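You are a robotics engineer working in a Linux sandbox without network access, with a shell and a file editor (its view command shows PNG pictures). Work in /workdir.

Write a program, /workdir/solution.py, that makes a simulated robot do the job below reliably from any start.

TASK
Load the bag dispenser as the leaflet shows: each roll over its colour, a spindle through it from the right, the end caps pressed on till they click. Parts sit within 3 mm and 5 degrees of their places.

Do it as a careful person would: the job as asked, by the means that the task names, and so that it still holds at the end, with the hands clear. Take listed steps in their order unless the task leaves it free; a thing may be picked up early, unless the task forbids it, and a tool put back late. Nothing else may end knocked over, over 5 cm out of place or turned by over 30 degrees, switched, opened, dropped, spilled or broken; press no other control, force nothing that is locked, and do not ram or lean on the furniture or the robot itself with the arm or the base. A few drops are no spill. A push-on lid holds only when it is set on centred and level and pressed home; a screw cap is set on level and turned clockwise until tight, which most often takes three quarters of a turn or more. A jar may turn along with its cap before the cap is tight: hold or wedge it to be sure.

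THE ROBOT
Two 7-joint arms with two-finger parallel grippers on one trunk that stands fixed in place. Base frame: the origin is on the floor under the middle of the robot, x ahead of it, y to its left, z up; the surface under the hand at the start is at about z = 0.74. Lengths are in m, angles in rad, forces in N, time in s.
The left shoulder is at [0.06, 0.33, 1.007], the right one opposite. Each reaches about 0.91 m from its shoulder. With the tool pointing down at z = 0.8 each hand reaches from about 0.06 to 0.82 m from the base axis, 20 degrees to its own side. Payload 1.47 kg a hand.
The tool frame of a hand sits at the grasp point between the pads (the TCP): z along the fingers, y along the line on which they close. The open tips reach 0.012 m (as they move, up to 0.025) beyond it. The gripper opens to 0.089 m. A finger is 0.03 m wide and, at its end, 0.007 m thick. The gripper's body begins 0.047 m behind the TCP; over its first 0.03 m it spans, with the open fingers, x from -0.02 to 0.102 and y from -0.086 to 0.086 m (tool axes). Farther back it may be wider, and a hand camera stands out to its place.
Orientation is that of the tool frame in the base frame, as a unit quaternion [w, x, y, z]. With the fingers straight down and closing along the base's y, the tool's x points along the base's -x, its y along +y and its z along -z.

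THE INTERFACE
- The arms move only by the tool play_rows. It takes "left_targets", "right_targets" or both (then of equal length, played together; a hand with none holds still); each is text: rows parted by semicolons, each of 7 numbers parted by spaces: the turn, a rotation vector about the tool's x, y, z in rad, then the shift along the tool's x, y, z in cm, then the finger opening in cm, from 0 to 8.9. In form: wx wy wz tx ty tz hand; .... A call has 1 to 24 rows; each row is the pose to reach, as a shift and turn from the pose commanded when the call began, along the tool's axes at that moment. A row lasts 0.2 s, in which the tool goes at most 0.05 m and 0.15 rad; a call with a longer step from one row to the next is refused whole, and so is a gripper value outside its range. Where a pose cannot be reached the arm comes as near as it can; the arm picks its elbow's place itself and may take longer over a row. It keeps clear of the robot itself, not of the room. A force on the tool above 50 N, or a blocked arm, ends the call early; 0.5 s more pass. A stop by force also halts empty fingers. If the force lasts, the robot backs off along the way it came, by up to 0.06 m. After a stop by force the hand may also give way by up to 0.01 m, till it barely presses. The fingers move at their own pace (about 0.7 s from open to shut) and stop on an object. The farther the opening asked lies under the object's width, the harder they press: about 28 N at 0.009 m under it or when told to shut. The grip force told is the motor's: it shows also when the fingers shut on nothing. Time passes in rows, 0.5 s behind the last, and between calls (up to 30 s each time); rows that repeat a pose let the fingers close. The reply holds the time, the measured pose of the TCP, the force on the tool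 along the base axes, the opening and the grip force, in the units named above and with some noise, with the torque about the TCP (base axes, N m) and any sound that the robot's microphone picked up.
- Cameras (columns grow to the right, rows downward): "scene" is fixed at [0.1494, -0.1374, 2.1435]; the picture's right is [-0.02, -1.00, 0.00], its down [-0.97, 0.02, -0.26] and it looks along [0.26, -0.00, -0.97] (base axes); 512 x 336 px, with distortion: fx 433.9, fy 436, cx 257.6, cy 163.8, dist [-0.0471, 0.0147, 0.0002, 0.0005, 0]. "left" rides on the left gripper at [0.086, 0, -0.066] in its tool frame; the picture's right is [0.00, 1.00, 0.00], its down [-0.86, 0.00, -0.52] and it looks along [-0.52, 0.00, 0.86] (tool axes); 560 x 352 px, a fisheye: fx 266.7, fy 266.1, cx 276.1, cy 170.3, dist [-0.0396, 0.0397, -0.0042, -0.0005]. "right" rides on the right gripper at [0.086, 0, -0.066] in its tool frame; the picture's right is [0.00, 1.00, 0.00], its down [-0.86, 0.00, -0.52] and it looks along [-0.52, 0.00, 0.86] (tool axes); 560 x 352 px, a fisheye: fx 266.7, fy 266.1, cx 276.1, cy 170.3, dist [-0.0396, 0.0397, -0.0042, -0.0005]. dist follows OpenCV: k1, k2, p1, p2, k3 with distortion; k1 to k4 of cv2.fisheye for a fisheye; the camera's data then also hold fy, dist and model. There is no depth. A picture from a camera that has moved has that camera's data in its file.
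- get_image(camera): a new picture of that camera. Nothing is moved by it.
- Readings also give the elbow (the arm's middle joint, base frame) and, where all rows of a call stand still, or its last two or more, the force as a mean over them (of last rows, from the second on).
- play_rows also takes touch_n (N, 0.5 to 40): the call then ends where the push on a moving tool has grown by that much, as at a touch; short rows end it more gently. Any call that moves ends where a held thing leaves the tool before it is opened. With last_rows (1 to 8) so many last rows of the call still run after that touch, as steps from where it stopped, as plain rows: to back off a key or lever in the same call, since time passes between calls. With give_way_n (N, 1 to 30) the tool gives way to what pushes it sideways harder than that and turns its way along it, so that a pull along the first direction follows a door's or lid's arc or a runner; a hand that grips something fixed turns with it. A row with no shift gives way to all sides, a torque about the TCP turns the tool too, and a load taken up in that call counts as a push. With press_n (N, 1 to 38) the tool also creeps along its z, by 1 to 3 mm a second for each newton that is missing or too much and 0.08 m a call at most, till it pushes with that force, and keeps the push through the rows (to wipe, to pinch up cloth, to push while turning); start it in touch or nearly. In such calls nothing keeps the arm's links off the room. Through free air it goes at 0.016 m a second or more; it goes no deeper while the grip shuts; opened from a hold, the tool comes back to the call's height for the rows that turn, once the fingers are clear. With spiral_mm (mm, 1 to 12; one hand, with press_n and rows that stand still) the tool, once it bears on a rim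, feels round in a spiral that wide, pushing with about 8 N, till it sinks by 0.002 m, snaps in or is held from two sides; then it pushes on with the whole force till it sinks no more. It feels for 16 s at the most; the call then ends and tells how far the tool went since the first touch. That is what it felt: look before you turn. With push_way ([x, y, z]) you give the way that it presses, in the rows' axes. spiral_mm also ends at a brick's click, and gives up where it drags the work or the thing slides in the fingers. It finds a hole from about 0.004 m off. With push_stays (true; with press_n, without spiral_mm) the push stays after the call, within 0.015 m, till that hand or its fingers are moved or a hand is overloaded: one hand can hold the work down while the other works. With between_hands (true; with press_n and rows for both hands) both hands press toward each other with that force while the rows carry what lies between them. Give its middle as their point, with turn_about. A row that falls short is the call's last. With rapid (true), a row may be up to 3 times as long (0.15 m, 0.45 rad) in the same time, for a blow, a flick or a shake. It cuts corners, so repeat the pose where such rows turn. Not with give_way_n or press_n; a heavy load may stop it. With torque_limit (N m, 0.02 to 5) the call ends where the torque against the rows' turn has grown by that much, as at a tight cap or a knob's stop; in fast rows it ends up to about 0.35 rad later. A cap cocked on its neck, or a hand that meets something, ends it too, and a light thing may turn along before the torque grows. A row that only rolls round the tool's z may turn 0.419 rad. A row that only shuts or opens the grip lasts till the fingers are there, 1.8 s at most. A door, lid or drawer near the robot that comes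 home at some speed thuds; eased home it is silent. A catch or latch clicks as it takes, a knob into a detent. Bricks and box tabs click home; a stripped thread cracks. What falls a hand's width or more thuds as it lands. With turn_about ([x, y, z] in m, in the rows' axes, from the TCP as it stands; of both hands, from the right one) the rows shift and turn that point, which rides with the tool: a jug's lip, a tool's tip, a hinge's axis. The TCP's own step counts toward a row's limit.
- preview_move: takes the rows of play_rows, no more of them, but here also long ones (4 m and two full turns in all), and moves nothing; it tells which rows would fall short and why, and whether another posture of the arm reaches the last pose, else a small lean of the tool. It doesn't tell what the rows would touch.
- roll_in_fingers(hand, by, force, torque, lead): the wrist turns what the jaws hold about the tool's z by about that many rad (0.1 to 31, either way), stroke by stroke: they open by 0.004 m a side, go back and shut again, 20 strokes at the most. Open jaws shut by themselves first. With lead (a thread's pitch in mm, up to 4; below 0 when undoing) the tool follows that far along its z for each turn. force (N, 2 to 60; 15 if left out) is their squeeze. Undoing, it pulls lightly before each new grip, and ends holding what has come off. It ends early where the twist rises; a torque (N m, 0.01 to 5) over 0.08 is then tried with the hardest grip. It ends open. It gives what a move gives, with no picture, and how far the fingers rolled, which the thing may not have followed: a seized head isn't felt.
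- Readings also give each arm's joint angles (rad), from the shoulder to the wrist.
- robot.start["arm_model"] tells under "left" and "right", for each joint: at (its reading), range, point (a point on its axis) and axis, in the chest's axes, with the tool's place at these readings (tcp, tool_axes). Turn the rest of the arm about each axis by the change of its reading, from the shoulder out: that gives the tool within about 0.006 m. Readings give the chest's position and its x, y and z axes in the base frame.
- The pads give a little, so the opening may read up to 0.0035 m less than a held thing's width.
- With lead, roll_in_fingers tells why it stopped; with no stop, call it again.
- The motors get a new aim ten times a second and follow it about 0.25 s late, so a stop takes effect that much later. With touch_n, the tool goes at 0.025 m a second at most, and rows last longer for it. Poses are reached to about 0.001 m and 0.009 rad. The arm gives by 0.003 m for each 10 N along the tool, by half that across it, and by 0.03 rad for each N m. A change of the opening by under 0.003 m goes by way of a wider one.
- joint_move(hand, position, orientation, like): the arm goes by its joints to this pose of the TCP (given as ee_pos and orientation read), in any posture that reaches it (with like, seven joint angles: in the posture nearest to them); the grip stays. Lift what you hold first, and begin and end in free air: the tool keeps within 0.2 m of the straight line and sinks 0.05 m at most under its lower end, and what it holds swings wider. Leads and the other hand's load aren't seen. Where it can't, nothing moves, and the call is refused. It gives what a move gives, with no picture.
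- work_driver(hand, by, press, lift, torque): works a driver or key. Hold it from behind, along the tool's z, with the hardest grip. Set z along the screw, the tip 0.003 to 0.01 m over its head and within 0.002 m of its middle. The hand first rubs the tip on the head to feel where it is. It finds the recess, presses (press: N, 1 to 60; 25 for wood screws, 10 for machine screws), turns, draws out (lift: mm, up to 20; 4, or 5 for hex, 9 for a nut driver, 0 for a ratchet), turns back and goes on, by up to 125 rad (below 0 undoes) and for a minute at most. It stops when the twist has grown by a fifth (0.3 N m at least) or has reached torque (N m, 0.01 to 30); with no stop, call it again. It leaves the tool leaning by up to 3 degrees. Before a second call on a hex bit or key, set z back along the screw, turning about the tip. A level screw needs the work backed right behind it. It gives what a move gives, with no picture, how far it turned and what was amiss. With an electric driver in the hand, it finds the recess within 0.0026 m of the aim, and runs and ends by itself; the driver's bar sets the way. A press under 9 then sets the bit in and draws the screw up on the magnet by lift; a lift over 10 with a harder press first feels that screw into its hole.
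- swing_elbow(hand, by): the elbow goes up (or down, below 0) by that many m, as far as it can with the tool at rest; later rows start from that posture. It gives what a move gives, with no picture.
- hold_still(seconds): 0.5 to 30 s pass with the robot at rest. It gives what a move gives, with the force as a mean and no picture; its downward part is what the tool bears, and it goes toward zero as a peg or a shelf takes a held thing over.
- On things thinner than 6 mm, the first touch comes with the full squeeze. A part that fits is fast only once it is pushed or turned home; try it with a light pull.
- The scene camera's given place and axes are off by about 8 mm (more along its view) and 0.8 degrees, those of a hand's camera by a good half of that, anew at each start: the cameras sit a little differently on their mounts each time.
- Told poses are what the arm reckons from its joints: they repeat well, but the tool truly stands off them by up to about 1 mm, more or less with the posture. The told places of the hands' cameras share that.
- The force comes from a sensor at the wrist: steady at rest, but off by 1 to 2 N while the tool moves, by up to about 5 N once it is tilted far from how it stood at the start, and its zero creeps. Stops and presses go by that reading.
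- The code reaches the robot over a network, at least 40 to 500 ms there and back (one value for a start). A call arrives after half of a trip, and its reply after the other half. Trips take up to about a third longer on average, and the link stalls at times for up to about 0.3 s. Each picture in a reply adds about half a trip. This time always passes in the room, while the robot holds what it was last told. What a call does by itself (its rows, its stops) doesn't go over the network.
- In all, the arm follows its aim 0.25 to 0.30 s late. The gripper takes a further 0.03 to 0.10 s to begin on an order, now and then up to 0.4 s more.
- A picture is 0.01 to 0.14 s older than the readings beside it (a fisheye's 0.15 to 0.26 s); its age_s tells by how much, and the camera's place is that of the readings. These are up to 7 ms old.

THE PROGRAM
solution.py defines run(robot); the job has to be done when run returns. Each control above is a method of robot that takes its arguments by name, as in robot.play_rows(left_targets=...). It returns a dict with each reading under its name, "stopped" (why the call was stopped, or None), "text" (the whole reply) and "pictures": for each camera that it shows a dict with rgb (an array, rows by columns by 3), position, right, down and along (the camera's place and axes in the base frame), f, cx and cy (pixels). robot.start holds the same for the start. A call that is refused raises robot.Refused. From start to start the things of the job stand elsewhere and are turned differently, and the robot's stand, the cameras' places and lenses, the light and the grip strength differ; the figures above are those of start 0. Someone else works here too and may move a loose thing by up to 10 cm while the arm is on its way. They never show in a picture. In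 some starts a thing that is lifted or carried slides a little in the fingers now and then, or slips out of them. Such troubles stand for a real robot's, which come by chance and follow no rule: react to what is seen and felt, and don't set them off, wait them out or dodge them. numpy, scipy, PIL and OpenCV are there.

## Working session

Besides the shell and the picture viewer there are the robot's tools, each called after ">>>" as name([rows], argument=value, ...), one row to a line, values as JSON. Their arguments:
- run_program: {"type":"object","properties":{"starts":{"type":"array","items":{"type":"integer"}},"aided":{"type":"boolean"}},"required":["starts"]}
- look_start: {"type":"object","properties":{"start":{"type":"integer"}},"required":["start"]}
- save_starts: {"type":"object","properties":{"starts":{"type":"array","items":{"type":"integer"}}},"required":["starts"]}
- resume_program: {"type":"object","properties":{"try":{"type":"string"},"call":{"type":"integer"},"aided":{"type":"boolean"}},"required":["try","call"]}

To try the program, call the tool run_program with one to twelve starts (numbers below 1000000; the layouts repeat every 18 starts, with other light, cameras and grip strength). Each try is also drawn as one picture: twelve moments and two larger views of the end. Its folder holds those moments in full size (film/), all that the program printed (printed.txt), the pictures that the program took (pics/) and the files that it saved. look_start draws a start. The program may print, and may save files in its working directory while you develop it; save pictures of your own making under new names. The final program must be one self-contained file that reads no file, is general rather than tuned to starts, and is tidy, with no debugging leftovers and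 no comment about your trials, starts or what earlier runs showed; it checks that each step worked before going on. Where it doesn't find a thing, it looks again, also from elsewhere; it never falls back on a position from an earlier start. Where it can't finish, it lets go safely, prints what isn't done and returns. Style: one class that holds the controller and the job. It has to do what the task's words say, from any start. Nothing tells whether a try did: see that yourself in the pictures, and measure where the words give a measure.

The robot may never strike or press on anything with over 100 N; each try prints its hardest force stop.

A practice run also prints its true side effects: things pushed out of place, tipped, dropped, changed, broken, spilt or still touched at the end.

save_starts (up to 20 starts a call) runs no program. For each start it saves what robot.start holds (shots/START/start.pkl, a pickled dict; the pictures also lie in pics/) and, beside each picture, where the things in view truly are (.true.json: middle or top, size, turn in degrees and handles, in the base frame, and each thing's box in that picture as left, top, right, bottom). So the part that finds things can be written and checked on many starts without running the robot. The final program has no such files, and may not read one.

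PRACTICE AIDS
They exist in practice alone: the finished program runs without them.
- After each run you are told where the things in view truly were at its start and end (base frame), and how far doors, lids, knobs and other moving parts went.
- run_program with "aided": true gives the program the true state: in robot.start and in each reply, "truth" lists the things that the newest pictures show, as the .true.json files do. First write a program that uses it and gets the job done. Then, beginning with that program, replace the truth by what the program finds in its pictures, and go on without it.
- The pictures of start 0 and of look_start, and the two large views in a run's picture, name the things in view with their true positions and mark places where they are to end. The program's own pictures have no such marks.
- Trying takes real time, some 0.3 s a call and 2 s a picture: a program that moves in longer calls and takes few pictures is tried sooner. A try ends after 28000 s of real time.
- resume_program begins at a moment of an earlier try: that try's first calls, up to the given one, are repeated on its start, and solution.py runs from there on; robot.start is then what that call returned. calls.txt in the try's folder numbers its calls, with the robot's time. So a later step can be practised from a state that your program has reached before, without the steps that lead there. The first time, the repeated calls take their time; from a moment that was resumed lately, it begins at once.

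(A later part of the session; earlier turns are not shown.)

```bash
cd /workdir && cat parts/2_vision.py
```

```text
# ---------------------------------------------------------------- pictures

def make_view(picture, mount, tool, width):
    """A picture in which the table reads as 1, with the camera's pose corrected by its measured mount."""
    rgb = cv2.GaussianBlur(picture['rgb'].astype(np.float32), (0, 0), 0.7) + 1
    sample = rgb[::4, ::4].reshape(-1, 3)
    sample = sample[sample[:, 1] > 0.5 * np.percentile(sample[:, 1], 75)]
    white = np.median(sample / sample[:, 1:2], 0) * np.median(sample[:, 1])
    told = shift(*np.array(picture['position']) * 1000)
    told[:3, :3] = Rotation.from_matrix(np.column_stack([picture[k] for k in ('right', 'down', 'along')])).as_matrix()
    return SimpleNamespace(rgb=rgb / white, pose=told @ mount, fingers=finger_solids(tool, width + 1), layers={},
                           focal=np.array([picture['f'], picture['fy']]), dist=np.array(picture['dist']),
                           centre=np.array([picture['cx'], picture['cy']]))


def lens(view, local):
    """Pixels of points given in the fisheye's own frame."""
    radius = np.hypot(local[..., 0], local[..., 1]) + 1e-9
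    angle = np.minimum(np.arctan2(radius, local[..., 2]), 1.5)
    bent = angle * np.polyval([*view.dist[::-1], 1], angle ** 2)
    return local[..., :2] * (bent / radius)[..., None] * view.focal + view.centre


def project(view, points):
    return lens(view, apply(inv(view.pose), points))


def rays(view, pixels):
    flat = cv2.fisheye.undistortPoints(((pixels - view.centre) / view.focal)[None], np.eye(3), view.dist)[0]
    return unit(np.c_[flat, np.ones(len(flat))]) @ view.pose[:3, :3].T


def sample(image, pixels):
    """The image's values at these pixels, 0 outside it."""
    return ndimage.map_coordinates(image, [pixels[..., 1], pixels[..., 0]], order=1)


def in_picture(view, pixels):
    """Inside the lens's circle and clear of the gripper's body at the lower edge."""
    rows, columns = view.rgb.shape[:2]
    inside = np.all((pixels > 3) & (pixels < (columns - 4, rows - 14)), -1)
    return inside & (norm((pixels - view.centre) / view.focal, axis=-1) < 1.02)


def visible(view, points, solids):
    return in_picture(view, project(view, points)) & ~hidden(view.pose[:3, 3], points, view.fingers + solids)


def colour_mask(view, colour):
    if colour not in view.layers:
        red, green, blue = cv2.split(cv2.GaussianBlur(view.rgb, (0, 0), 0.8))
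        view.layers[colour] = {
            'orange': (green < 0.7 * red) & (green > 0.28 * red) & (blue < 0.46 * red) & (red > 0.16),
            'green': (green > 1.3 * red) & (green > 1.15 * blue) & (green > 0.2),
            'blue': (blue > 1.5 * red) & (blue > 1.25 * green) & (blue > 0.25),
            'black': (view.rgb.max(2) < 0.56) & (abs(red - blue) < 0.1) & (abs(red - green) < 0.08),
            'label': red < 0.72}[colour].astype(np.float32)
    return view.layers[colour]


def template(kind, x, y):
    """Where a thing's colour shows from above, and where it doesn't."""
    if kind == 'dispenser':
        inside = (abs((x + 39) % 78 - 39) < 20) & (abs(x) < 100) & (abs(y) < 38)
        return inside, (abs(x) < 114) & (abs(y) < 46) & ~inside
    if kind == 'roll':
        inside = (abs(x) > BAND + 3) & (abs(x) < 68) & (abs(y) < 21)
        return inside, (abs(x) < 88) & (abs(y) < 40) & ((abs(x) < BAND - 4) | (abs(x) > 76) | (abs(y) > 28))
    return np.hypot(x, y) < 11, abs(np.hypot(x, y) - 23) < 4


def likely_poses(views, kind, colour, centre, radius, heights, least):
    """Lays the views on level planes around the centre; gives the poses where the thing's template fits, best first."""
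    cell, extent, yaws = {'dispenser': (3, 126, range(-45, 46, 3)), 'roll': (4, 100, range(0, 180, 10))}.get(
        kind, (2, 28, [0]))
    steps = np.arange(-extent, extent + 1, cell)
    patch = np.stack(np.meshgrid(steps, steps, [0], indexing='ij'), -1)[:, :, 0]
    kernels = []
    for yaw in yaws:
        inside, outside = template(kind, *np.moveaxis(apply(turn('z', -yaw), patch)[..., :2], -1, 0))
        kernels.append(inside / inside.sum() - outside / outside.sum())
    steps = np.arange(-radius - extent, radius + extent + 1, cell)
    grid = np.stack(np.meshgrid(steps + centre[0], steps + centre[1], [TABLE_Z], indexing='ij'), -1)[:, :, 0]
    best, found = np.full(grid.shape[:2], -1.0), np.zeros((*grid.shape[:2], 2))
    for height in heights:
        pixels = [project(view, grid + UP * height) for view in views]
        plan = np.mean([sample(colour_mask(v, colour), p) * in_picture(v, p) for v, p in zip(views, pixels)], 0)
        for yaw, kernel in zip(yaws, kernels):
            score = cv2.filter2D(plan, -1, kernel, borderType=cv2.BORDER_CONSTANT)
            found[score > best] = height, yaw
            best = np.maximum(best, score)
    best[norm(grid[..., :2] - centre[:2], axis=-1) > radius] = -1
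    poses = []
    while best.max() > least and len(poses) < 10:
        peak = np.unravel_index(best.argmax(), best.shape)
        poses.append(shift(*grid[peak] + UP * found[peak][0]) @ turn('z', found[peak][1]))
        best[norm(grid - grid[peak], axis=-1) < min(0.75 * extent, 50)] = -1
    return poses


def ring(x, radius, count):
    angles = (np.arange(count) + 0.5) * 2 * np.pi / count
    return np.c_[np.full(count, x), radius * np.cos(angles), radius * np.sin(angles)]


def edges_of(thing, eye):
    """Points on the edges of a thing's colour, the edges' directions, and the way out of the colour."""
    if thing.kind == 'dispenser':
        rim = [((side * 20, along * 38, 0), (0, 1, 0), (side, 0, 0))
               for side in (-1, 1) for along in np.linspace(-0.85, 0.85, 10)]
        rim += [((along * 20, side * 38, 0), (1, 0, 0), (0, side, 0))
                for side in (-1, 1) for along in np.linspace(-0.75, 0.75, 6)]
        points, directions, outward = np.tile(np.swapaxes(rim, 0, 1), (1, len(SLOTS), 1))
        return points + np.repeat([(slot, 0, LABEL_Z) for slot in SLOTS], len(rim), 0), directions, outward
    kind = KINDS[thing.kind]
    corners = np.vstack([ring(x, half / np.cos(np.pi / kind.sides), kind.sides) for x, half in kind.profile])
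    sight = (corners - eye) @ frame(eye, -eye, (0.31, 0.52, 0.79))[:3, :3]
    flat = sight[:, 1:] / sight[:, :1]
    hull = cv2.convexHull(flat.astype(np.float32), returnPoints=False)[:, 0]
    hull = np.r_[hull, hull[0]]
    run = np.r_[0, np.cumsum(norm(np.diff(flat[hull], axis=0), axis=1))]
    where = np.interp((np.arange(80) + 0.5) / 80 * run[-1], run, np.arange(len(hull)))
    directions = np.diff(corners[hull], axis=0)[where.astype(int)]
    points = corners[hull][where.astype(int)] + directions * (where % 1)[:, None]
    if thing.kind != 'roll':
        return points, unit(directions), unit(points)
    # The band's edges, and the rim of a black roll's end, which shines when it is seen at a flat angle.
    end, radius = kind.profile[-1]
    rims = [(x, kind.width / 2, -np.sign(x)) for x in (-BAND, BAND)]
    if thing.colour == 'black' and 0.05 < (abs(eye[0]) - end) / norm(eye[1:]) < 0.4:
        rims.append((np.sign(eye[0]) * end, radius, np.sign(eye[0])))
    rim = np.vstack([ring(x, half, 40) for x, half, _ in rims])
    outward = np.repeat([(side, 0, 0) for *_, side in rims], 40, 0)
    facing = (unit(eye - rim) * unit(rim * (0, 1, 1))).sum(1) > 0.35
    coloured = abs(points[:, 0]) > BAND + 3
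    return (np.vstack([points[coloured], rim[facing]]),
            unit(np.vstack([directions[coloured], np.cross(rim[facing], (1, 0, 0))])),
            unit(np.vstack([points[coloured], outward[facing]])))


def measure_edges(thing, view, solids, reach):
    """How many pixels off each visible edge point the picture has its edge (nan if it has none), and how
    that changes with the poses of the thing and of the camera."""
    relative = inv(view.pose) @ thing.pose
    points, directions, outward = edges_of(thing, inv(relative)[:3, 3])
    seen = visible(view, apply(thing.pose, points), solids)
    points, local = points[seen], apply(relative, points[seen])
    pixels = lens(view, local)
    slopes = np.stack([lens(view, local + step) - pixels for step in np.eye(3) * 0.01], -1) / 0.01
    along = unit(np.einsum('nij,nj->ni', slopes, directions[seen] @ relative[:3, :3].T))
    across = along[:, ::-1] * (1, -1)
    across *= np.sign(np.einsum('ni,nij,nj->n', across, slopes, outward[seen] @ relative[:3, :3].T))[:, None]
    scale = view.focal[0] / norm(relative[:3, 3])
    reach = max(2.5, reach * scale)
    offsets = np.arange(-reach - 2, reach + 2, 0.25)
    lines = pixels[:, None] + across[:, None] * offsets[:, None]
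    if ('contrast', thing.colour) not in view.layers:
        view.layers['contrast', thing.colour] = view.rgb @ CONTRAST[thing.colour]
    profiles = np.mean([sample(view.layers['contrast', thing.colour], lines + along[:, None] * k)
                        for k in (-1, 0, 1)], 0)
    drop = -4 * ndimage.gaussian_filter1d(profiles, 3, axis=1, order=1, mode='nearest')
    peaks = (drop == ndimage.maximum_filter1d(drop, 7, axis=1)) & (drop > 0.025) & (abs(offsets) < reach)
    strength = peaks * in_picture(view, lines) * drop * (1 - 0.5 * (offsets / reach) ** 2)
    gaps = np.where(strength.max(1) > 0, offsets[strength.argmax(1)], np.nan)
    pull = np.einsum('ni,nij->nj', across, slopes)
    own = pull @ relative[:3, :3]
    change = np.c_[own, np.cross(points, own), -pull, -np.cross(local, pull), np.ones(len(pull))]
    return SimpleNamespace(gaps=gaps, change=change, soft=np.full(len(gaps), max(0.6, reach / 5)), share=seen.mean(),
                           close=abs(gaps) < 1 + 0.4 * scale)


def fit_edges(thing, views, solids, spread, reaches, mount_spread=np.zeros(6)):
    """Moves the thing (and the camera on its mount) till its edges lie on those in the views.

    The spreads say how far off the shifts and turns may be, the reaches how far to look for edges in each round.
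    Sets the thing's quality, the share of its edges that the views confirm, and returns the mount's correction.
    """
    to_rad = np.r_[1, 1, 1, np.radians((1, 1, 1))]
    spread = np.r_[spread * to_rad, mount_spread * to_rad, 0.5]
    total, correction = np.zeros(13), np.eye(4)
    for reach in reaches:
        edges = [measure_edges(thing, view, solids, reach) for view in views]
        gaps, change, soft = (np.concatenate([getattr(e, k) for e in edges]) for k in ('gaps', 'change', 'soft'))
        found = np.isfinite(gaps)
        gaps, change, soft = gaps[found] - total[12] * spread[12], change[found] * spread, soft[found]
        step = np.zeros(13)
        for softer in (4, 2, 1, 1, 1):
            weights = 1 / (soft ** 2 + ((gaps - change @ step) / softer) ** 2) / 3
            step = np.linalg.solve(change.T * weights @ change + np.eye(13), change.T * weights @ gaps - total)
        total += step
        thing.pose = thing.pose @ twist((step * spread)[:6])
        correction = correction @ twist((step * spread)[6:12])
        for view in views:
            view.pose = view.pose @ twist((step * spread)[6:12])
    thing.quality, thing.misfit = 0, 2
    if max(e.share for e in edges) > 0.3:
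        thing.quality = np.concatenate([e.close for e in edges]).mean()
        thing.misfit = np.fmin(abs(np.concatenate([e.gaps for e in edges]) - total[12] * spread[12]), 2).mean()
    return correction


def fit_part(part, views, solids, spread, reaches):
    """Fits a part's outline; its quality also counts how much of the inside has its colour."""
    fit_edges(part, views, solids, spread, reaches)
    places = (-58, -46, -34, 34, 46, 58) if part.kind == 'roll' else (-5, 0, 5)
    points = np.vstack([ring(x, KINDS[part.kind].width / 2, 16) for x in places])
    shown = []
    for view in views:
        eye = apply(inv(part.pose), view.pose[:3, 3])
        facing = apply(part.pose, points[(unit(eye - points) * unit(points * (0, 1, 1))).sum(1) > 0.25])
        shown += list(sample(colour_mask(view, part.colour), project(view, facing[visible(view, facing, solids)])))
    part.quality *= min(1, np.mean(shown) / 0.65) if shown else 1
    return part


def fit_near(part, guesses, views, solids, spread):
    """The best fit from these guesses, which are given in the part's frame; of two alike, the nearer one."""
    fits = [fit_part(make_part(part.kind, part.colour, part.pose @ guess), views, solids, spread, (2, 1.5, 1, 1, 1))
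            for guess in guesses]
    return min(fits, key=lambda fit: fit.misfit + 0.012 * sum(difference(fit.pose, part.pose)))


def fit_octagon(position, views, solids):
    """The cap or knob near this position, whether it lies, stands or leans."""
    plain = [turn('z', yaw) for yaw in range(0, 180, 30)] + [turn('z', yaw) @ turn('y', 90) for yaw in (0, 22)]
    leaning = [turn('z', yaw) @ turn('y', 30) for yaw in range(0, 360, 30)]
    fits = []
    for guesses in (plain, leaning):
        fits += [fit_part(make_part('spindle', 'orange', shift(*position) @ guess), views, solids, (8, 8, 8, 10, 8, 15),
                          (7, 5, 3, 2, 1.5, 1, 1)) for guess in guesses]
        best = min(fits, key=lambda part: part.misfit)
        if not 0.4 < best.quality < 0.85:
            break
    return best


def find_shaft(knob, views, solids, holes):
    """The direction in which a steel shaft leaves the knob, if one does. It may pass the solids only at the holes."""
    stations = np.linspace(20, SPINDLE_TIP - 12, 24)

    def clearness(directions):
        points = knob.pose[:3, 3] + directions[:, None] * stations[:, None]
        total, count = 0, 0
        for view in views:
            across = unit(np.cross(directions[:, None], points - view.pose[:3, 3]))
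            lines = project(view, points[:, :, None] + across[:, :, None] * np.arange(-6, 6.1, 1.5)[:, None])
            seen = visible(view, points.reshape(-1, 3), solids).reshape(points.shape[:2])
            red, blue = (np.log(sample(view.rgb[..., k], lines) + 0.1) for k in (0, 2))
            steps = np.minimum(abs(np.diff(red, axis=2)), 0.25)
            stripe = np.minimum(steps[..., :4].mean(2), steps[..., 4:].mean(2))
            grey = abs(red - blue)[..., 3:6].mean(2) < 0.15
            total, count = total + (stripe * grey * seen).sum(1), count + seen.sum(1)
        threaded = norm(points[:, :, None] - holes, axis=-1).min((1, 2)) < 5
        possible = (points[:, -1, 2] > TABLE_Z - 2) & (threaded | ~hidden(knob.pose[:3, 3], points[:, -1], solids))
        return total / np.maximum(count, 8 * len(views)) * possible * (1 - directions[:, 2] ** 2)

    def cone(axis, yaws, pitches):
        return np.array([(1, y, z) for y in np.tan(np.radians(yaws)) for z in np.tan(np.radians(pitches))]
                        ) @ frame((0, 0, 0), axis)[:3, :3].T

    level = unit(knob.pose[:3, 0] * (1, 1, 0))
    directions = unit(np.vstack([cone(way, np.arange(-14, 15), np.arange(-34, 35, 2)) for way in (level, -level)]))
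    best = directions[clearness(directions).argmax()]
    directions = unit(cone(best, np.arange(-1.5, 1.6, 0.25), np.arange(-3, 3.1, 0.5)))
    scores = clearness(directions)
    return directions[scores.argmax()] if scores.max() > 0.05 else None


def bore_side(cap, views, solids):
    """1 if the bore opens along the cap's x, -1 if against it, 0 if unclear. The closed end is evenly shaded."""
    disc = np.vstack([ring(0, radius, 4 * radius) for radius in range(1, 7)])
    slopes = disc + (1, 0, 0)
    votes = 0
    for view, side in itertools.product(views, (1, -1)):
        face = apply(cap.pose, disc + (10 * side, 0, 0))
        sight = view.pose[:3, 3] - face.mean(0)
        if side * unit(sight) @ cap.pose[:3, 0] > 0.5 and norm(sight) < 260 and visible(view, face, solids).all():
            colours = np.column_stack([sample(view.rgb[..., k], project(view, face)) for k in range(3)])
            unevenness = np.std(colours - slopes @ np.linalg.pinv(slopes) @ colours) / colours[:, 0].mean()
            votes += side * np.clip(np.log(unevenness / 0.039), -0.6, 0.6)
    return np.sign(votes) * (abs(votes) > 0.25)


def tip_and_hole(view, spindle, hole):
    """How far a held spindle's tip and the dark hole behind it are off the places where they were thought to be.

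    The hole's frame lies on the wall with x pointing in. Gives None if the hole is out of sight.
    """
    steps = np.arange(-12, 12.1, 0.5)
    plane = np.stack(np.meshgrid([0], steps, steps, indexing='ij'), -1)[0]
    seen = visible(view, apply(hole, plane.reshape(-1, 3)), [])
    if seen.mean() < 0.7:
        return None
    patch = sample(view.rgb @ (0, 0.3, 0.7), project(view, apply(hole, plane))).ravel()[seen]
    eye = apply(inv(hole), view.pose[:3, 3])
    shaft = apply(inv(hole) @ spindle, [(SPINDLE_TIP - back, 0, 0) for back in range(2, 110, 6)])
    growth = eye[0] / (eye[0] - shaft[:, 0])
    shadows = (eye + (shaft - eye) * growth[:, None])[:, 1:]

    def misfit(guess):
        edge = (norm(plane[:, :, None, 1:] - shadows - guess[:2], axis=-1) - (SHAFT_RADIUS + 0.3) * growth).min(2)
        steel = np.clip(0.5 - 2 * edge, 0, 1)
        dark = np.clip(0.5 - 2 * (norm(plane[..., 1:] - guess[2:], axis=-1) - HOLE_RADIUS), 0, 1) * (1 - steel)
        layers = np.column_stack([cv2.GaussianBlur(layer, (0, 0), 3).ravel()[seen] for layer in (
            1 - 0.85 * dark + 0.1 * steel, steel, plane[..., 2] / 12, -plane[..., 2] / 12)])
        return (nnls(layers, patch)[1] / patch.mean()) ** 2 / len(patch) + guess ** 2 @ (5e-5, 1e-5, 1e-4, 1e-4)

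    start = min((np.array([y, z, 0., 0]) for y in range(-6, 7, 2) for z in range(-8, 11, 2)), key=misfit)
    best = minimize(misfit, start, method='Nelder-Mead',
                    options={'initial_simplex': start + np.eye(5, 4), 'xatol': 0.1, 'maxfev': 200}).x
    return hole[:3, 1:3] @ np.clip(best[:2], (-4, -7), (4, 9)), hole[:3, 1:3] @ np.clip(best[2:], -3.5, 3.5)


def looks_bare(view, points):
    """Which of these points show the empty table."""
    if 'bare' not in view.layers:
        red, green, blue = cv2.split(cv2.GaussianBlur(view.rgb, (0, 0), 1.5))
        even = ndimage.morphological_gradient(green, 5) < 0.12
        grey = (abs(red - green) < 0.08) & (abs(blue - green) < 0.08) & (abs(green - 1) < 0.35)
        view.layers['bare'] = (even & grey).astype(np.float32)
    return sample(view.layers['bare'], project(view, points)) > 0.5


def find_leaflet(views, dispenser):
    """Matches the print between two views, and gives a solid behind the plane in which it lies."""
    sift = cv2.SIFT_create(contrastThreshold=0.02)
    greys = [np.clip(view.rgb[..., 1] * 150, 0, 255).astype(np.uint8) for view in views]
    (keys_a, marks_a), (keys_b, marks_b) = (sift.detectAndCompute(grey, None) for grey in greys)
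    pairs = [m for m, other in cv2.BFMatcher().knnMatch(marks_a, marks_b, k=2) if m.distance < 0.8 * other.distance]
    if len(pairs) < 20:
        return None
    a = rays(views[0], np.array([keys_a[m.queryIdx].pt for m in pairs]))
    b = rays(views[1], np.array([keys_b[m.trainIdx].pt for m in pairs]))
    base, normal = views[1].pose[:3, 3] - views[0].pose[:3, 3], np.cross(a, b)
    points = views[0].pose[:3, 3] + a * ((np.cross(base, b) * normal).sum(1) / ((normal ** 2).sum(1) + 1e-12))[:, None]
    x, y, z = apply(inv(dispenser), points).T
    points = points[(abs(unit(normal) @ base) < 3) & (x > 120) & (x < 450) & (abs(y) < 380) & (z > 10) & (z < 400)]
    if len(points) < 20:
        return None
    trios = points[np.random.default_rng(0).integers(len(points), size=(300, 3))]
    normals = unit(np.cross(trios[:, 1] - trios[:, 0], trios[:, 2] - trios[:, 0]))
    near = abs(normals @ points.T - (normals * trios[:, 0]).sum(1)[:, None]) < 4
    near[norm(normals, axis=1) < 0.5] = False
    points = points[near[near.sum(1).argmax()]]
    if len(points) < 15:
        return None
    normal = np.linalg.svd(points - points.mean(0))[2][2]
    face = frame(points.mean(0), normal * np.sign(normal @ dispenser[:3, 0]))
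    _, y, z = apply(inv(face), points).T
    return box(face, (-6, 300), (y.min() - 35, y.max() + 35), (-400, z.max() + 40))
```

```bash
cd /workdir && ls runs | tail -20; cat dev/wrap.py; cat dev/sm.py; cat dev/tr.py; cat dev/rp.py; cat dev/inject.py; cat dev/ed.py
```

```text
019_start58
019_start64
019_start65
019_start66
019_start67
019_start68
020_start67
020_start69
020_start70
020_start71
021_start100
021_start101
021_start102
021_start103
021_start104
021_start105
021_start106
021_start107
021_start108
022_start108


# ================= development only
import pickle, time, traceback
np.set_printoptions(precision=1, suppress=True, linewidth=200)
_trace = open('trace.txt', 'w'); _print = print
def print(*a, **k):
    k.pop('file', None); _print(*a, **k, file=_trace, flush=True)
    if not str(a[0]).startswith('  ['): _print(*a, **k)
class Logger:
    def __init__(s, robot):
        s.r = robot; s.start = robot.start; s.Refused = robot.Refused; s.log = [('start', {}, robot.start)]; s.truth = {}
    def __getattr__(s, name):
        def call(**k):
            try:
                r = getattr(s.r, name)(**k)
            except s.Refused as e:
                s.log.append((name, k, str(e))); print('refused', name, e); raise
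            s.log.append((name, k, dict(r)))
            if name == 'swing_elbow': print('  [%d] swing' % len(s.log), k['hand'], np.degrees(r[k['hand'] + '_joint angles']))
            if name == 'joint_move': print('  [%d] unwound' % len(s.log), k['hand'], np.degrees(r[k['hand'] + '_joint angles']), r['stopped'])
            if name == 'get_image': s.truth = r.get('truth') or []
            return r
        return call
def traced(cls, robot, names):
    def wrap(n, f):
        def g(self, *a, **k):
            show = [getattr(x, 'name', getattr(x, 'kind', x if isinstance(x, (str, int)) else '')) for x in a]
            t = time.process_time(); n0 = len(robot.log)
            try:
                r = f(self, *a, **k)
            except Exception as e:
                print(f'  [{n0}-{len(robot.log)}] {n} {show} !! {e}'); raise
            out = ''
            if isinstance(r, (bool, float, np.floating, np.bool_)): out = r if isinstance(r, (bool, np.bool_)) else round(r, 2)
            elif isinstance(r, np.ndarray): out = r
            elif hasattr(r, 'quality'): out = f'{r.pose[:3,3]} axis {r.pose[:3,0]*100} q {r.quality:.2f}' + against(r, robot.truth)
            elif n == 'best_grasp' and r[0]: out = f'cost {r[1]:.1f} grip {r[0].grip[:3,3]} axis {r[0].grip[:3,0]*100} z {r[0].tool[:3,2]*100} y {r[0].tool[:3,1]*100}'
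            elif n == 'calibrate': h = a[0]; out = f'{h.dispenser[:3,3]} {np.degrees(rotation_vector(h.dispenser))[2]:.2f} mount {h.mount[:3,3]} {np.degrees(rotation_vector(h.mount))}'
            elif n in ('measure_held', 'aim_spindle'): h = a[0]; out = f'grip {h.grasp.grip[:3,3]} axis {h.grasp.grip[:3,0]*179}' + against(make_part(h.held.kind, h.held.colour, self.tool(h) @ h.grasp.grip), robot.truth)
            print(f'  [{n0}-{len(robot.log)}] {n} {[s for s in show if s != ""]} {out} ({time.process_time()-t:.1f}s)')
            return r
        return g
    for n in names: setattr(cls, n, wrap(n, getattr(cls, n)))
def against(part, truth):
    name = {'roll': f'{part.colour} bag roll', 'cap': 'end cap', 'spindle': 'spindle'}[part.kind]
    c = part.pose[:3, 3] + part.pose[:3, 0] * 84.5 * (part.kind == 'spindle')
    T = [t for t in truth if t['name'] == name and 'centre' in t]
    if not T: return ''
    t = min(T, key=lambda t: norm(np.array(t['centre']) * 1000 - c)); a = part.pose[:3, 0]
    yaw = np.degrees(np.arctan2(a[1], a[0])) - t.get('yaw', 0)
    yaw = (yaw % 360 - 180) if part.kind == 'cap' else (yaw % 180 - 90)
    return f' | err {c - np.array(t["centre"]) * 1000} yaw {yaw:.1f} tilt {t.get("tilt")}'
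TRACED = ['calibrate', 'inspect', 'best_grasp', 'take', 'measure_held', 'aim_spindle', 'advance', 'seat_error', 'load', 'set_down', 'centre_roll', 'back_spindle', 'check', 'bed_roll', 'press_cap']
def job(robot): DispenserLoader(robot).run()
def run(robot):
    robot = Logger(robot)
    traced(DispenserLoader, robot, TRACED)
    try:
        job(robot)
    except Exception:
        print(traceback.format_exc())
    finally:
        pickle.dump(robot.log, open('log.pkl', 'wb'))
        print('calls', len(robot.log), 'pictures', sum(l[0] == 'get_image' for l in robot.log), 'cpu', round(time.process_time()))
# sm.py RUN [pattern]: compact summary
import sys,glob,re,os,pickle,numpy as np
for d in sorted(glob.glob(f'/workdir/runs/{sys.argv[1]}*')):
    f=d+'/trace.txt' if os.path.exists(d+'/trace.txt') else d+'/printed.txt'
    T=open(f).read().splitlines(); print('==',d.split('/')[-1])
    if len(sys.argv)>2:
        for l in T:
            if re.search(sys.argv[2],l): print(l[:190])
        continue
    n=lambda p:sum(bool(re.search(p,l)) for l in T)
    out=[]; cur=[]
    for l in T:
        m=re.match(r"  \[(\d+)-(\d+)\] (\w+) (\[.*?\]) ?(.*) \(",l)
        if not l.startswith('  ['): print('   ',l[:200])
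        if m:
            a,b,name,arg,res=m.groups()
            if name=='inspect' and not res.strip(): cur.append('?')
            if name=='aim_spindle': cur.append('A')
            if name=='advance' and 'right' in arg and '-24' not in arg and not (175<float(res)<179): cur.append(str(round(float(res))))
            if name in('bed_roll','set_down','unwind2'): cur.append(name[:3])
            if name=='check' and res.strip()!='True': cur.append('UNSEEN')
            if name=='load': out.append(f"{arg[2:5]}@{a}:"+' '.join(cur)); cur=[]
    print('   ',' | '.join(out+[' '.join(cur)]),' swings',n('swing'))
# tr.py RUN a b hand name
from rp import *
R=Replay(sys.argv[1]); h=sys.argv[4]; name=sys.argv[5] if len(sys.argv)>5 else None
T=np.eye(4)
for i in range(int(sys.argv[2]),int(sys.argv[3])):
    n,k,r=R.log[i]
    if isinstance(r,str): print(i,n,r); continue
    T=tool_of(r,h) if h+'_ee_pos' in r else T
    tr=[t for t in r.get('truth',[]) if name and name in t['name'] and 'centre' in t]
    tr=sorted(tr,key=lambda t:norm(np.array(t['centre'])*1000-T[:3,3]))[:1]
    tr=[(np.round(np.array(t['centre'])*1000).astype(int).tolist(),t.get('tilt'),t.get('yaw')) for t in tr]
    if n=='get_image': print(i,'img',k['camera'],*tr); continue
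    if n=='play_rows' and h+'_targets' not in k: print(i,'other hand'); continue
    print(i,n[:5],np.round(T[:3,3],1),np.round(T[:3,2]*100).astype(int),'F',np.array(r[h+'_ft_force']),round(r[h+'_width']*1000,1),k.get('touch_n',''),(r['stopped'] or '')[30:62],r.get('heard') or '',*tr,np.degrees(r[h+'_joint angles']).round().astype(int) if len(sys.argv)>6 else '')
# replay tools
import sys,pickle,time,glob
sys.path.insert(0,'/workdir/dev')
from src import *
import src
np.set_printoptions(precision=2,suppress=True,linewidth=200)
class End(BaseException): pass
class Replay:
    class Refused(Exception): pass
    def __init__(s,run):
        s.path=glob.glob(f'/workdir/runs/{run}*')[0]; s.log=pickle.load(open(s.path+'/log.pkl','rb')); s.start=s.log[0][2]; s.i=1; s.stop=10**9
    def __getattr__(s,name):
        def call(**k):
            if s.i>=min(s.stop,len(s.log)): raise End
            n,kk,r=s.log[s.i]
            if n!=name or set(kk)!=set(k): print('DIVERGED at',s.i,n,name); raise End
            s.i+=1
            if isinstance(r,str): raise s.Refused(r)
            return r
        return call
def tool_of(r,h):
    T=shift(*np.array(r[h+'_ee_pos'])*1000); T[:3,:3]=Rotation.from_quat(np.roll(r[h+'_orientation'],-1)).as_matrix(); return T
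def setup(run):
    """job after the survey, from the log's own first pictures"""
    R=Replay(run); J=DispenserLoader(R); J.R=R
    J.travel=lambda *a,**k: None
    pics=[i for i,l in enumerate(R.log) if l[0]=='get_image']
    def look(hand):
        i=pics.pop(0); assert R.log[i][1]['camera']==hand.name; return view_at(J,i)
    J.look=look; J.survey(); del J.look; del J.travel
    return J
def reading_at(J,i): return next(l[2] for l in J.R.log[i::-1] if l[0]!='get_image' and not isinstance(l[2],str))
def view_at(J,i):
    n,k,r=J.R.log[i]; assert n=='get_image',(i,n); h=k['camera']; rd=reading_at(J,i)
    v=make_view(r['pictures'][h],J.hands[h].mount,tool_of(rd,h),rd[h+'_width']*1000); v.truth=r.get('truth',[]); v.tool=tool_of(rd,h); v.i=i; v.hand=h; v.width=rd[h+'_width']*1000
    return v
def pics(J,a=0,b=10**9): return [i for i,l in enumerate(J.R.log) if l[0]=='get_image' and a<=i<b]
def draw(view,things=(),solids=(),sc=1.5,occ=[],text=''):
    im=cv2.resize(np.clip(view.rgb[...,::-1]*150,0,255).astype(np.uint8),None,fx=sc,fy=sc,interpolation=cv2.INTER_CUBIC)
    def dot(p,c):
        for u in project(view,p): cv2.circle(im,tuple(np.round((u+.5)*sc-.5).astype(int).tolist()),1,c,-1)
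    for t in things:
        p=apply(t.pose,edges_of(t,apply(inv(t.pose),view.pose[:3,3]))[0]); s=visible(view,p,list(occ)); dot(p[s],(0,255,255)); dot(p[~s],(255,0,255))
    for s in solids:
        g=np.linspace(-1,1,60); P=[]
        for k in range(3):
            for a in(-1,1):
                for b in(-1,1): P+=[np.roll([t,a,b],k) for t in g]
        dot(apply(s.pose,np.array(P)*s.half),(255,255,0))
    im=np.ascontiguousarray(im[::-1,::-1]); cv2.putText(im,f'{getattr(view,"i","")} {text}',(5,20),0,.6,(0,255,255),1); return im
def sheet(ims,cols,out='/workdir/v/a.png'):
    ims=list(ims)
    while len(ims)%cols: ims.append(ims[0]*0)
    cv2.imwrite(out,np.vstack([np.hstack(ims[i:i+cols]) for i in range(0,len(ims),cols)]))
def true_part(t):
    c=np.array(t['centre'])*1000; n=t['name']
    if 'bag roll' in n: return make_part('roll',n.split()[0],shift(*c)@turn('z',t['yaw']+90))
    if n=='end cap': return make_part('cap','orange',shift(*c)@turn('z',t['yaw']+180))
    if n=='spindle': return make_part('spindle','orange',shift(*c)@turn('z',(t['yaw']+90)%180)@shift(-84.5))
def true_parts(v): return [true_part(t) for t in v.truth if 'yaw' in t and ('bag roll' in t['name'] or t['name'] in('end cap','spindle'))]
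if __name__=='__main__':
    J=setup(sys.argv[1]); I=pics(J,int(sys.argv[2]),int(sys.argv[3])); sc=float(sys.argv[4]) if len(sys.argv)>4 else 1
    sheet([draw(v:=view_at(J,i),true_parts(v) if len(sys.argv)>5 else [],sc=sc,occ=J.fixtures) for i in I],int(1700/560/sc))

def crop(v,P,sc=8,w=48,h=None,marks=(),gain=150,text=''):
    h=h or w; u=project(v,np.array(P,float)); M=np.array([[-sc,0,u[0]*sc+w*sc/2],[0,-sc,u[1]*sc+h*sc/2]])
    im=cv2.warpAffine(np.clip(v.rgb[...,::-1]*gain,0,255).astype(np.uint8),M,(w*sc,h*sc),flags=cv2.INTER_CUBIC)
    for pts,c in marks:
        for q in project(v,pts): cv2.circle(im,tuple(np.round(M@np.r_[q,1]).astype(int).tolist()),1,c,-1)
    cv2.putText(im,f'{v.i} {text}',(5,20),0,.55,(0,255,255),1); return im
def outline(t,v): return apply(t.pose,edges_of(t,apply(inv(t.pose),v.pose[:3,3]))[0])


# ================= development only: drops a part of each kind somewhere on its way
_play, _approach, _init = DispenserLoader.play, DispenserLoader.approach, DispenserLoader.__init__
def init(self, robot):
    _init(self, robot)
    rng = np.random.default_rng(int(robot.start['pictures']['left']['rgb'].sum()))
    self.plan = {k: [int(rng.integers(0, 3)), rng.uniform(0.1, 0.95)] for k in DROP}
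    self.drop_at = None
    print('plan', self.plan)
def approach(self, hand, goals):
    plan = self.plan.get(hand.held.kind)
    if plan:
        plan[0] -= 1
        if plan[0] == -1: self.drop_at = plan[1]
    try: return _approach(self, hand, goals)
    finally: self.drop_at = None
def play(self, hand, poses, touch=0):
    if self.drop_at is not None and hand.held and len(poses) > 4:
        n = max(1, int(len(poses) * self.drop_at)); self.drop_at = None
        _play(self, hand, poses[:n])
        print('dropping', hand.held.kind, 'at', self.tool(hand)[:3, 3], 'call', len(self.robot.log))
        self.robot.play_rows(**{hand.name + '_targets': ';'.join(['0 0 0 0 0 0 %.1f' % (hand.grasp.width / 10 + 1.5)] * 3)})
        return _play(self, hand, [hand.aim] * 3)
    return _play(self, hand, poses, touch)
DispenserLoader.__init__, DispenserLoader.approach, DispenserLoader.play = init, approach, play
DROP = ('roll', 'spindle', 'cap')
def sub(path, old, new):
    s=open(path).read(); assert s.count(old)==1,(path,old[:60],s.count(old)); open(path,'w').write(s.replace(old,new))
def between(path,a,b,new):
    s=open(path).read(); assert s.count(a)==1,(a,s.count(a)); i=s.index(a); j=s.index(b,i); open(path,'w').write(s[:i]+new+s[j:])
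G='/workdir/parts/1_geometry.py'; V='/workdir/parts/2_vision.py'; P='/workdir/parts/3_plans.py'; Jb='/workdir/parts/4_job.py'; W='/workdir/dev/wrap.py'
```

```bash
cd /workdir && ls runs/022_start108 runs/021_start108; cat runs/022_start108/printed.txt | tail -40; cat runs/021_start108/printed.txt; grep -n "" runs/022_start108/trace.txt | tail -120 | cut -c1-200
```

```text
runs/021_start108:
calls.txt
film
film.png
pics
printed.txt
solution.py

runs/022_start108:
calls.txt
film
film.png
log.pkl
pics
printed.txt
solution.py
trace.txt
The dispenser is loaded.
calls 355 pictures 97 cpu 72
Trying again: the cap slipped out of the right hand.
No cap was found that can be taken.
No cap was found that can be taken.
Not done, or not seen in its place: back cap.
31:  [129-129] seat_error ['left', 'roll', 78] [ 0.  -0.2  0.1] (0.2s)
32:  [127-129] check ['roll', 78] True (0.4s)
33:  [131-131] seat_error ['left', 'roll', 0] [ 0.6 -0.9 -0.1] (0.2s)
34:  [129-131] check ['roll', 0] True (0.4s)
35:  [133-133] seat_error ['left', 'roll', -78] [ 0.4 -1.6  0.1] (0.1s)
36:  [131-133] check ['roll', -78] True (0.4s)
37:  [136-142] inspect ['spindle', 'orange'] [ 464.8 -533.3  761.8] axis [-10.1  99.5   0. ] q 0.96 | err [1.3 0.8 0.8] yaw -0.2 tilt 90 (7.5s)
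38:  [142-142] best_grasp ['right', 'spindle'] cost 2.8 grip [-10.   0.  20.] axis [-94.    0.   34.2] z [-22.   32.2 -92.1] y [-97.5  -9.9  19.8] (0.1s)
39:  [142-147] take ['right', 'spindle']  (0.1s)
40:  [148-149] measure_held ['right'] grip [-10.7  -0.4  20.7] axis [-168.2   -0.    61.2] | err [ 0.2 -0.4  0.3] yaw -10.7 tilt 90 (0.2s)
41:  [150-152] aim_spindle ['right'] grip [-10.7  -0.4  20.7] axis [-168.    -0.3   61.8] | err [ 0.5 -0.4  0.1] yaw 17.3 tilt 91 (0.3s)
42:  [153-154] advance ['right'] 149.04 (0.0s)
43:  [154-155] advance ['right', -24] 24.34 (0.0s)
44:  [157-158] advance ['right', 3] 1.24 (0.0s)
45:  [163-163] seat_error ['right', 'spindle', -78] [-0.8 -0.2  0. ] (0.1s)
46:  [161-163] check ['spindle', -78] True (0.3s)
47:  [133-163] load ['spindle', -78]  (8.8s)
48:  [165-171] inspect ['spindle', 'orange'] [ 523.  -527.8  761.7] axis [-9.5 99.5  0. ] q 1.00 | err [1.9 0.3 0.7] yaw -0.5 tilt 90 (5.9s)
49:  [171-171] best_grasp ['right', 'spindle'] cost 1.2 grip [-10.   0.  17.] axis [-94.    0.   34.2] z [  6.2  35.  -93.5] y [-99.   -9.5 -10.1] (0.2s)
50:  [171-176] take ['right', 'spindle']  (0.1s)
51:  [177-178] measure_held ['right'] grip [-10.4   0.   17. ] axis [-168.2    0.    61.2] | err [1.8 0.3 1. ] yaw -6.6 tilt 90 (0.2s)
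52:  [179-181] aim_spindle ['right'] grip [-10.4   0.   17. ] axis [-168.2    1.8   61.3] | err [0.4 0.8 0.5] yaw 11.7 tilt 91 (0.2s)
53:  [182-183] advance ['right'] 148.82 (0.0s)
54:  [183-184] advance ['right', -24] 23.82 (0.0s)
55:  [185-186] advance ['right', 3] 1.02 (0.0s)
56:  [191-191] seat_error ['right', 'spindle', 0] [-0.6 -0.4  0. ] (0.2s)
57:  [189-191] check ['spindle', 0] True (0.3s)
58:  [163-191] load ['spindle', 0]  (7.3s)
59:  [193-199] inspect ['spindle', 'orange'] [ 405.3 -539.8  762. ] axis [-10.1  99.5   1.7] q 0.98 | err [1.8 0.3 2.5] yaw -0.2 tilt 90 (3.6s)
60:  [199-199] best_grasp ['right', 'spindle'] cost 1.1 grip [-10.   0.  17.] axis [-94.    0.   34.2] z [ -8.1  35.2 -93.2] y [-99.4 -10.2   4.8] (0.1s)
61:  [199-204] take ['right', 'spindle']  (0.1s)
62:  [205-206] measure_held ['right'] grip [-10.5   0.   17.2] axis [-168.2    0.    61.2] | err [ 0.1 -0.3  2.8] yaw -22.9 tilt 91 (0.2s)
63:  [207-211] aim_spindle ['right'] grip [-10.5   0.   17.2] axis [-166.7   -0.1   65.1] | err [ 0.8 -0.2  0.7] yaw -11.9 tilt 91 (0.6s)
64:  [212-213] advance ['right'] 148.77 (0.0s)
65:  [213-214] advance ['right', -24] 23.97 (0.0s)
66:  [215-216] advance ['right', 3] 2.17 (0.0s)
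67:  [221-221] seat_error ['right', 'spindle', 78] [-1.  -0.8  0. ] (0.2s)
68:  [219-221] check ['spindle', 78] True (0.4s)
69:  [191-221] load ['spindle', 78]  (5.2s)
70:  [223-223] seat_error ['right', 'spindle', -78] [-0.3 -0.3  0.1] (0.1s)
71:  [221-223] check ['spindle', -78] True (0.3s)
72:  [225-225] seat_error ['right', 'spindle', 0] [-0.2 -0.4  0.1] (0.2s)
73:  [223-225] check ['spindle', 0] True (0.4s)
74:  [227-227] seat_error ['right', 'spindle', 78] [-1.  -0.8  0. ] (0.2s)
75:  [225-227] check ['spindle', 78] True (0.4s)
76:  [230-237] inspect ['cap', 'orange'] [483.2  14.6 753.9] axis [-58.1 -81.4   2.7] q 0.97 | err [0.2 1.6 0.9] yaw 1.5 tilt 90 (5.0s)
77:  [237-237] best_grasp ['left', 'cap'] cost 0.9 grip [-10.   0.  21.] axis [-98.5   0.   17.4] z [-11.4 -16.4 -98. ] y [ 81.4 -58.1   0.3] (0.4s)
78:  [237-243] take ['left', 'cap']  (0.1s)
79:  [244-247] back_spindle [-78]  (0.0s)
80:  [247-248] measure_held ['left'] grip [-11.5  -0.8  21.4] axis [-176.3   -0.    31.1] | err [0.1 0.2 0.7] yaw 168.9 tilt 88 (0.2s)
81:  [249-250] advance ['left', 9] -1.99 (0.0s)
82:  [249-251] press_cap ['left'] True (0.0s)
83:  [258-258] seat_error ['left', 'cap', -78] [-0.8 -1.9  0. ] (0.2s)
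84:  [255-258] check ['cap', -78] True (0.4s)
85:  [227-258] load ['cap', -78]  (6.4s)
86:  [260-266] inspect ['cap', 'orange'] [529.9  40.2 754.3] axis [-15.1 -98.9   0.9] q 0.98 | err [0.9 2.2 1.3] yaw 1.3 tilt 90 (3.5s)
87:  [266-266] best_grasp ['left', 'cap'] cost 0.8 grip [10. -0. 18.] axis [100.   0.   0.] z [ -3.3  -0.4 -99.9] y [-98.8  15.1   3.2] (0.2s)
88:  [266-271] take ['left', 'cap']  (0.1s)
89:  [272-275] back_spindle [0]  (0.0s)
90:  [275-276] measure_held ['left'] grip [ 7.4  0.7 20. ] axis [179.    0.   -1.9] | err [ 0.1  4.6 -1. ] yaw -146.2 tilt 89 (0.2s)
91:  [277-278] advance ['left', 9] 1.8 (0.0s)
92:  [277-279] press_cap ['left'] True (0.0s)
93:  [286-286] seat_error ['left', 'cap', 0] [-0.2  0.9  0. ] (0.1s)
94:  [283-286] check ['cap', 0] True (0.3s)
95:  [258-286] load ['cap', 0]  (4.7s)
96:  [290-296] inspect ['cap', 'orange'] [501.6 -79.2 754.1] axis [  9.4 -99.3   7.5] q 0.78 | err [0.6 1.8 1.1] yaw 3.4 tilt 90 (4.6s)
97:  [296-296] best_grasp ['left', 'cap']  (1.3s)
98:  [298-298] best_grasp ['left', 'cap'] cost 4.7 grip [-13.   0.  26.] axis [-94.    0.   34.2] z [  6.1 -40.7 -91.1] y [99.5  9.6  2.4] (0.9s)
99:  [298-298] best_grasp ['right', 'cap'] cost 4.9 grip [-13.   0.  26.] axis [-94.    0.   34.2] z [  6.1 -40.7 -91.1] y [99.5  9.6  2.4] (1.2s)
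100:  [298-303] take ['left', 'cap']  (0.1s)
101:  [304-305] advance ['left', 1] 11.93 (0.0s)
102:  [303-308] set_down ['left']  (0.1s)
103:  [310-314] inspect ['cap', 'orange'] [433.5   9.3 750.9] axis [  -0.8   -2.  -100. ] q 1.00 | err [0.5 1.3 0.9] yaw 160.3 tilt 0 (1.4s)
104:  [314-314] best_grasp ['left', 'cap'] cost 2.9 grip [-10.   0.  21.] axis [-76.6   0.   64.3] z [  0.4 -77.9 -62.7] y [-100.    -1.2    0.8] (0.4s)
105:  [314-319] take ['left', 'cap']  (0.1s)
106:  [321-324] back_spindle [78]  (0.0s)
107:  [324-325] measure_held ['left'] grip [-11.4  -1.1  22.6] axis [-137.    -0.   115.2] | err [-1.4  0.7  1.4] yaw 161.0 tilt 93 (0.2s)
108:  [326-327] advance ['left', 9] -1.01 (0.0s)
109:  [326-328] press_cap ['left'] True (0.0s)
110:  [335-335] seat_error ['left', 'cap', 78] [-1.2 -1.   0. ] (0.2s)
111:  [332-335] check ['cap', 78] True (0.4s)
112:  [286-335] load ['cap', 78]  (11.9s)
113:  [337-337] seat_error ['left', 'cap', -78] [-2.1 -1.8 -0. ] (0.2s)
114:  [335-337] check ['cap', -78] True (0.4s)
115:  [339-339] seat_error ['left', 'cap', 0] [-2.1 -1.1  0. ] (0.2s)
116:  [337-339] check ['cap', 0] True (0.4s)
117:  [341-341] seat_error ['left', 'cap', 78] [-0.9 -1.   0. ] (0.2s)
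118:  [339-341] check ['cap', 78] True (0.3s)
119:  [343-343] seat_error ['left', 'roll', 78] [-0.5 -1.5  0. ] (0.1s)
120:  [343-343] seat_error ['left', 'spindle', -78] [ 0.2 -1.5 -0. ] (0.1s)
121:  [343-343] seat_error ['left', 'spindle', 0] [-0.1 -1.4 -0. ] (0.1s)
122:  [343-343] seat_error ['left', 'spindle', 78] [ 0.3 -2.   0. ] (0.1s)
123:  [343-343] seat_error ['left', 'cap', -78] [-0.7 -1.3  0.1] (0.1s)
124:  [343-343] seat_error ['left', 'cap', 0] [-0.9 -0.9 -0.2] (0.1s)
125:  [343-343] seat_error ['left', 'cap', 78] [-0.1 -0.5 -0. ] (0.1s)
126:  [341-343] centre_roll [78] True (1.0s)
127:  [345-345] seat_error ['left', 'roll', 0] [-0.2 -0.7 -0. ] (0.2s)
128:  [345-345] seat_error ['left', 'spindle', -78] [-0.2 -1.8 -0. ] (0.1s)
129:  [345-345] seat_error ['left', 'spindle', 0] [-0.6 -1.1  0. ] (0.1s)
130:  [345-345] seat_error ['left', 'spindle', 78] [ 0.9 -1.6  0. ] (0.1s)
131:  [345-345] seat_error ['left', 'cap', -78] [-0.4 -0.2 -0. ] (0.1s)
132:  [345-345] seat_error ['left', 'cap', 0] [-0.7  0.6 -0. ] (0.1s)
133:  [345-345] seat_error ['left', 'cap', 78] [0.6 1.3 0. ] (0.1s)
134:  [343-345] centre_roll [0] True (1.2s)
135:  [347-347] seat_error ['left', 'roll', -78] [-0.4 -2.5  0. ] (0.2s)
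136:  [347-347] seat_error ['left', 'spindle', -78] [-0.5 -2.4  0. ] (0.2s)
137:  [347-347] seat_error ['left', 'spindle', 0] [-0.2 -2.  -0. ] (0.1s)
138:  [347-347] seat_error ['left', 'spindle', 78] [inf inf inf] (0.1s)
139:  [347-347] seat_error ['left', 'cap', -78] [-0.8 -1.1 -0. ] (0.1s)
140:  [347-347] seat_error ['left', 'cap', 0] [-0.2  0.1 -0. ] (0.1s)
141:  [347-347] seat_error ['left', 'cap', 78] [0.8 0.2 0. ] (0.1s)
142:  [345-347] centre_roll [-78] True (1.2s)
143:  [350-350] seat_error ['right', 'spindle', -78] [-0.4 -0.8  0. ] (0.2s)
144:  [347-350] check ['spindle', -78] True (0.4s)
145:  [352-352] seat_error ['right', 'spindle', 0] [-0.9 -0.4  0. ] (0.1s)
146:  [350-352] check ['spindle', 0] True (0.3s)
147:  [354-354] seat_error ['right', 'spindle', 78] [-0.5 -0.7  0.2] (0.2s)
148:  [352-354] check ['spindle', 78] True (0.3s)
149:The dispenser is loaded.
150:calls 355 pictures 97 cpu 72
```

```bash
cd /workdir/dev && cat t41.py; python t41.py 2>&1 | tail -30; cat t36.py | head -40
```

```text
import glob,pickle,numpy as np
np.set_printoptions(precision=0,suppress=True,linewidth=200)
for d in sorted(glob.glob('/workdir/runs/0*')):
    try: L=pickle.load(open(d+'/log.pkl','rb'))
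    except Exception: continue
    if len(L[-1])!=3 or len(L[0])!=3: continue
    for i,(n,k,r) in enumerate(L):
        if n=='play_rows' and not isinstance(r,str) and 'left the tool' in str(r['stopped']):
            h='left' if 'left_targets' in k else 'right'; w=L[i-1][2].get(h+'_width') or L[i-2][2].get(h+'_width')
            p=np.array(r[h+'_ee_pos'])*1000
            def rolls(j): return {t['name'][:5]:np.array(t['centre'])*1000 for t in L[j][2].get('truth',[]) if 'bag roll' in t['name']} if not isinstance(L[j][2],str) else {}
            a=rolls(i-1); b={}
            for j in range(i+1,min(i+8,len(L))): b.update(rolls(j))
            mv=[(c,a[c],b[c]) for c in a if c in b and np.linalg.norm(a[c]-b[c])>8]
            bd=[np.array(t['centre'][:2])*1000 for j in range(i) if not isinstance(L[j][2],str) for t in L[j][2].get('truth',[]) if t['name']=='roll board'][:1]
            print(d[-11:],i,h,round(w*1000),p,'board',*bd,*[f'{c} {x}->{y}' for c,x,y in mv])
009_start19 39 left 47 [532. 137. 879.] board [487. 236.] blue  [486. 236. 769.]->[489. 225. 769.]
009_start19 52 left 47 [522. 159. 880.] board [487. 236.]
013_start27 76 left 47 [ 560. -126.  860.] board [493. 200.]
013_start29 103 left 47 [587. 154. 880.] board [525. 207.] green [604. 204. 769.]->[526. 194. 769.]
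017_start56 120 left 47 [606.  -0. 880.] board [596. 113.] green [675. 102. 769.]->[549.  68. 769.]
020_start67 107 left 47 [662.  87. 880.] board [643. 129.] green [715. 157. 769.]->[990. 104. 764.]
020_start71 40 left 47 [592. 164. 880.] board [580. 229.]
from rp import *
from multiprocessing import Pool
J=setup('017_start58'); h=J.hands['left']
def one(a):
    ncaps,x,gap,yaw=a
    J.seated={}
    for i,s in enumerate(SLOTS):
        J.seated['roll',s]=make_part('roll','blue',seat_pose(J.dispenser,'roll',s))
        J.seated['spindle',s]=make_part('spindle','orange',seat_pose(J.dispenser,'spindle',s))
        if i<ncaps: J.seated['cap',s]=make_part('cap','orange',seat_pose(J.dispenser,'cap',s))
    ext=10*abs(np.sin(np.radians(yaw)))+13*abs(np.cos(np.radians(yaw)))
    part=make_part('cap','orange',J.dispenser@shift(x,78.5+ext+gap,13)@turn('z',yaw)); J.loose=[part]
    places=[SimpleNamespace(cost=abs(p)/5,pose=J.dispenser@shift(-130,190,13+3*(p!=0))@turn('z',-90+y)@turn('y',p),way=-50*UP) for y in(0,-35,35) for p in(0,-12,12,-25,25)]
    t=time.time(); g,c=J.best_grasp(h,part,places,makeshift=True)
    return f'{c:4.0f}',time.time()-t
if __name__=='__main__':
  with Pool(4) as P:
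    for ncaps in(0,2):
      for yaw in(-90,90,0,45):
        R=P.map(one,[(ncaps,x,0.5,yaw) for x in(-100,-78,-55,-40,-25,25,40,60,78,100)])
        print(ncaps,yaw,*[r[0] for r in R],'t %.0f'%max(r[1] for r in R),flush=True)
```

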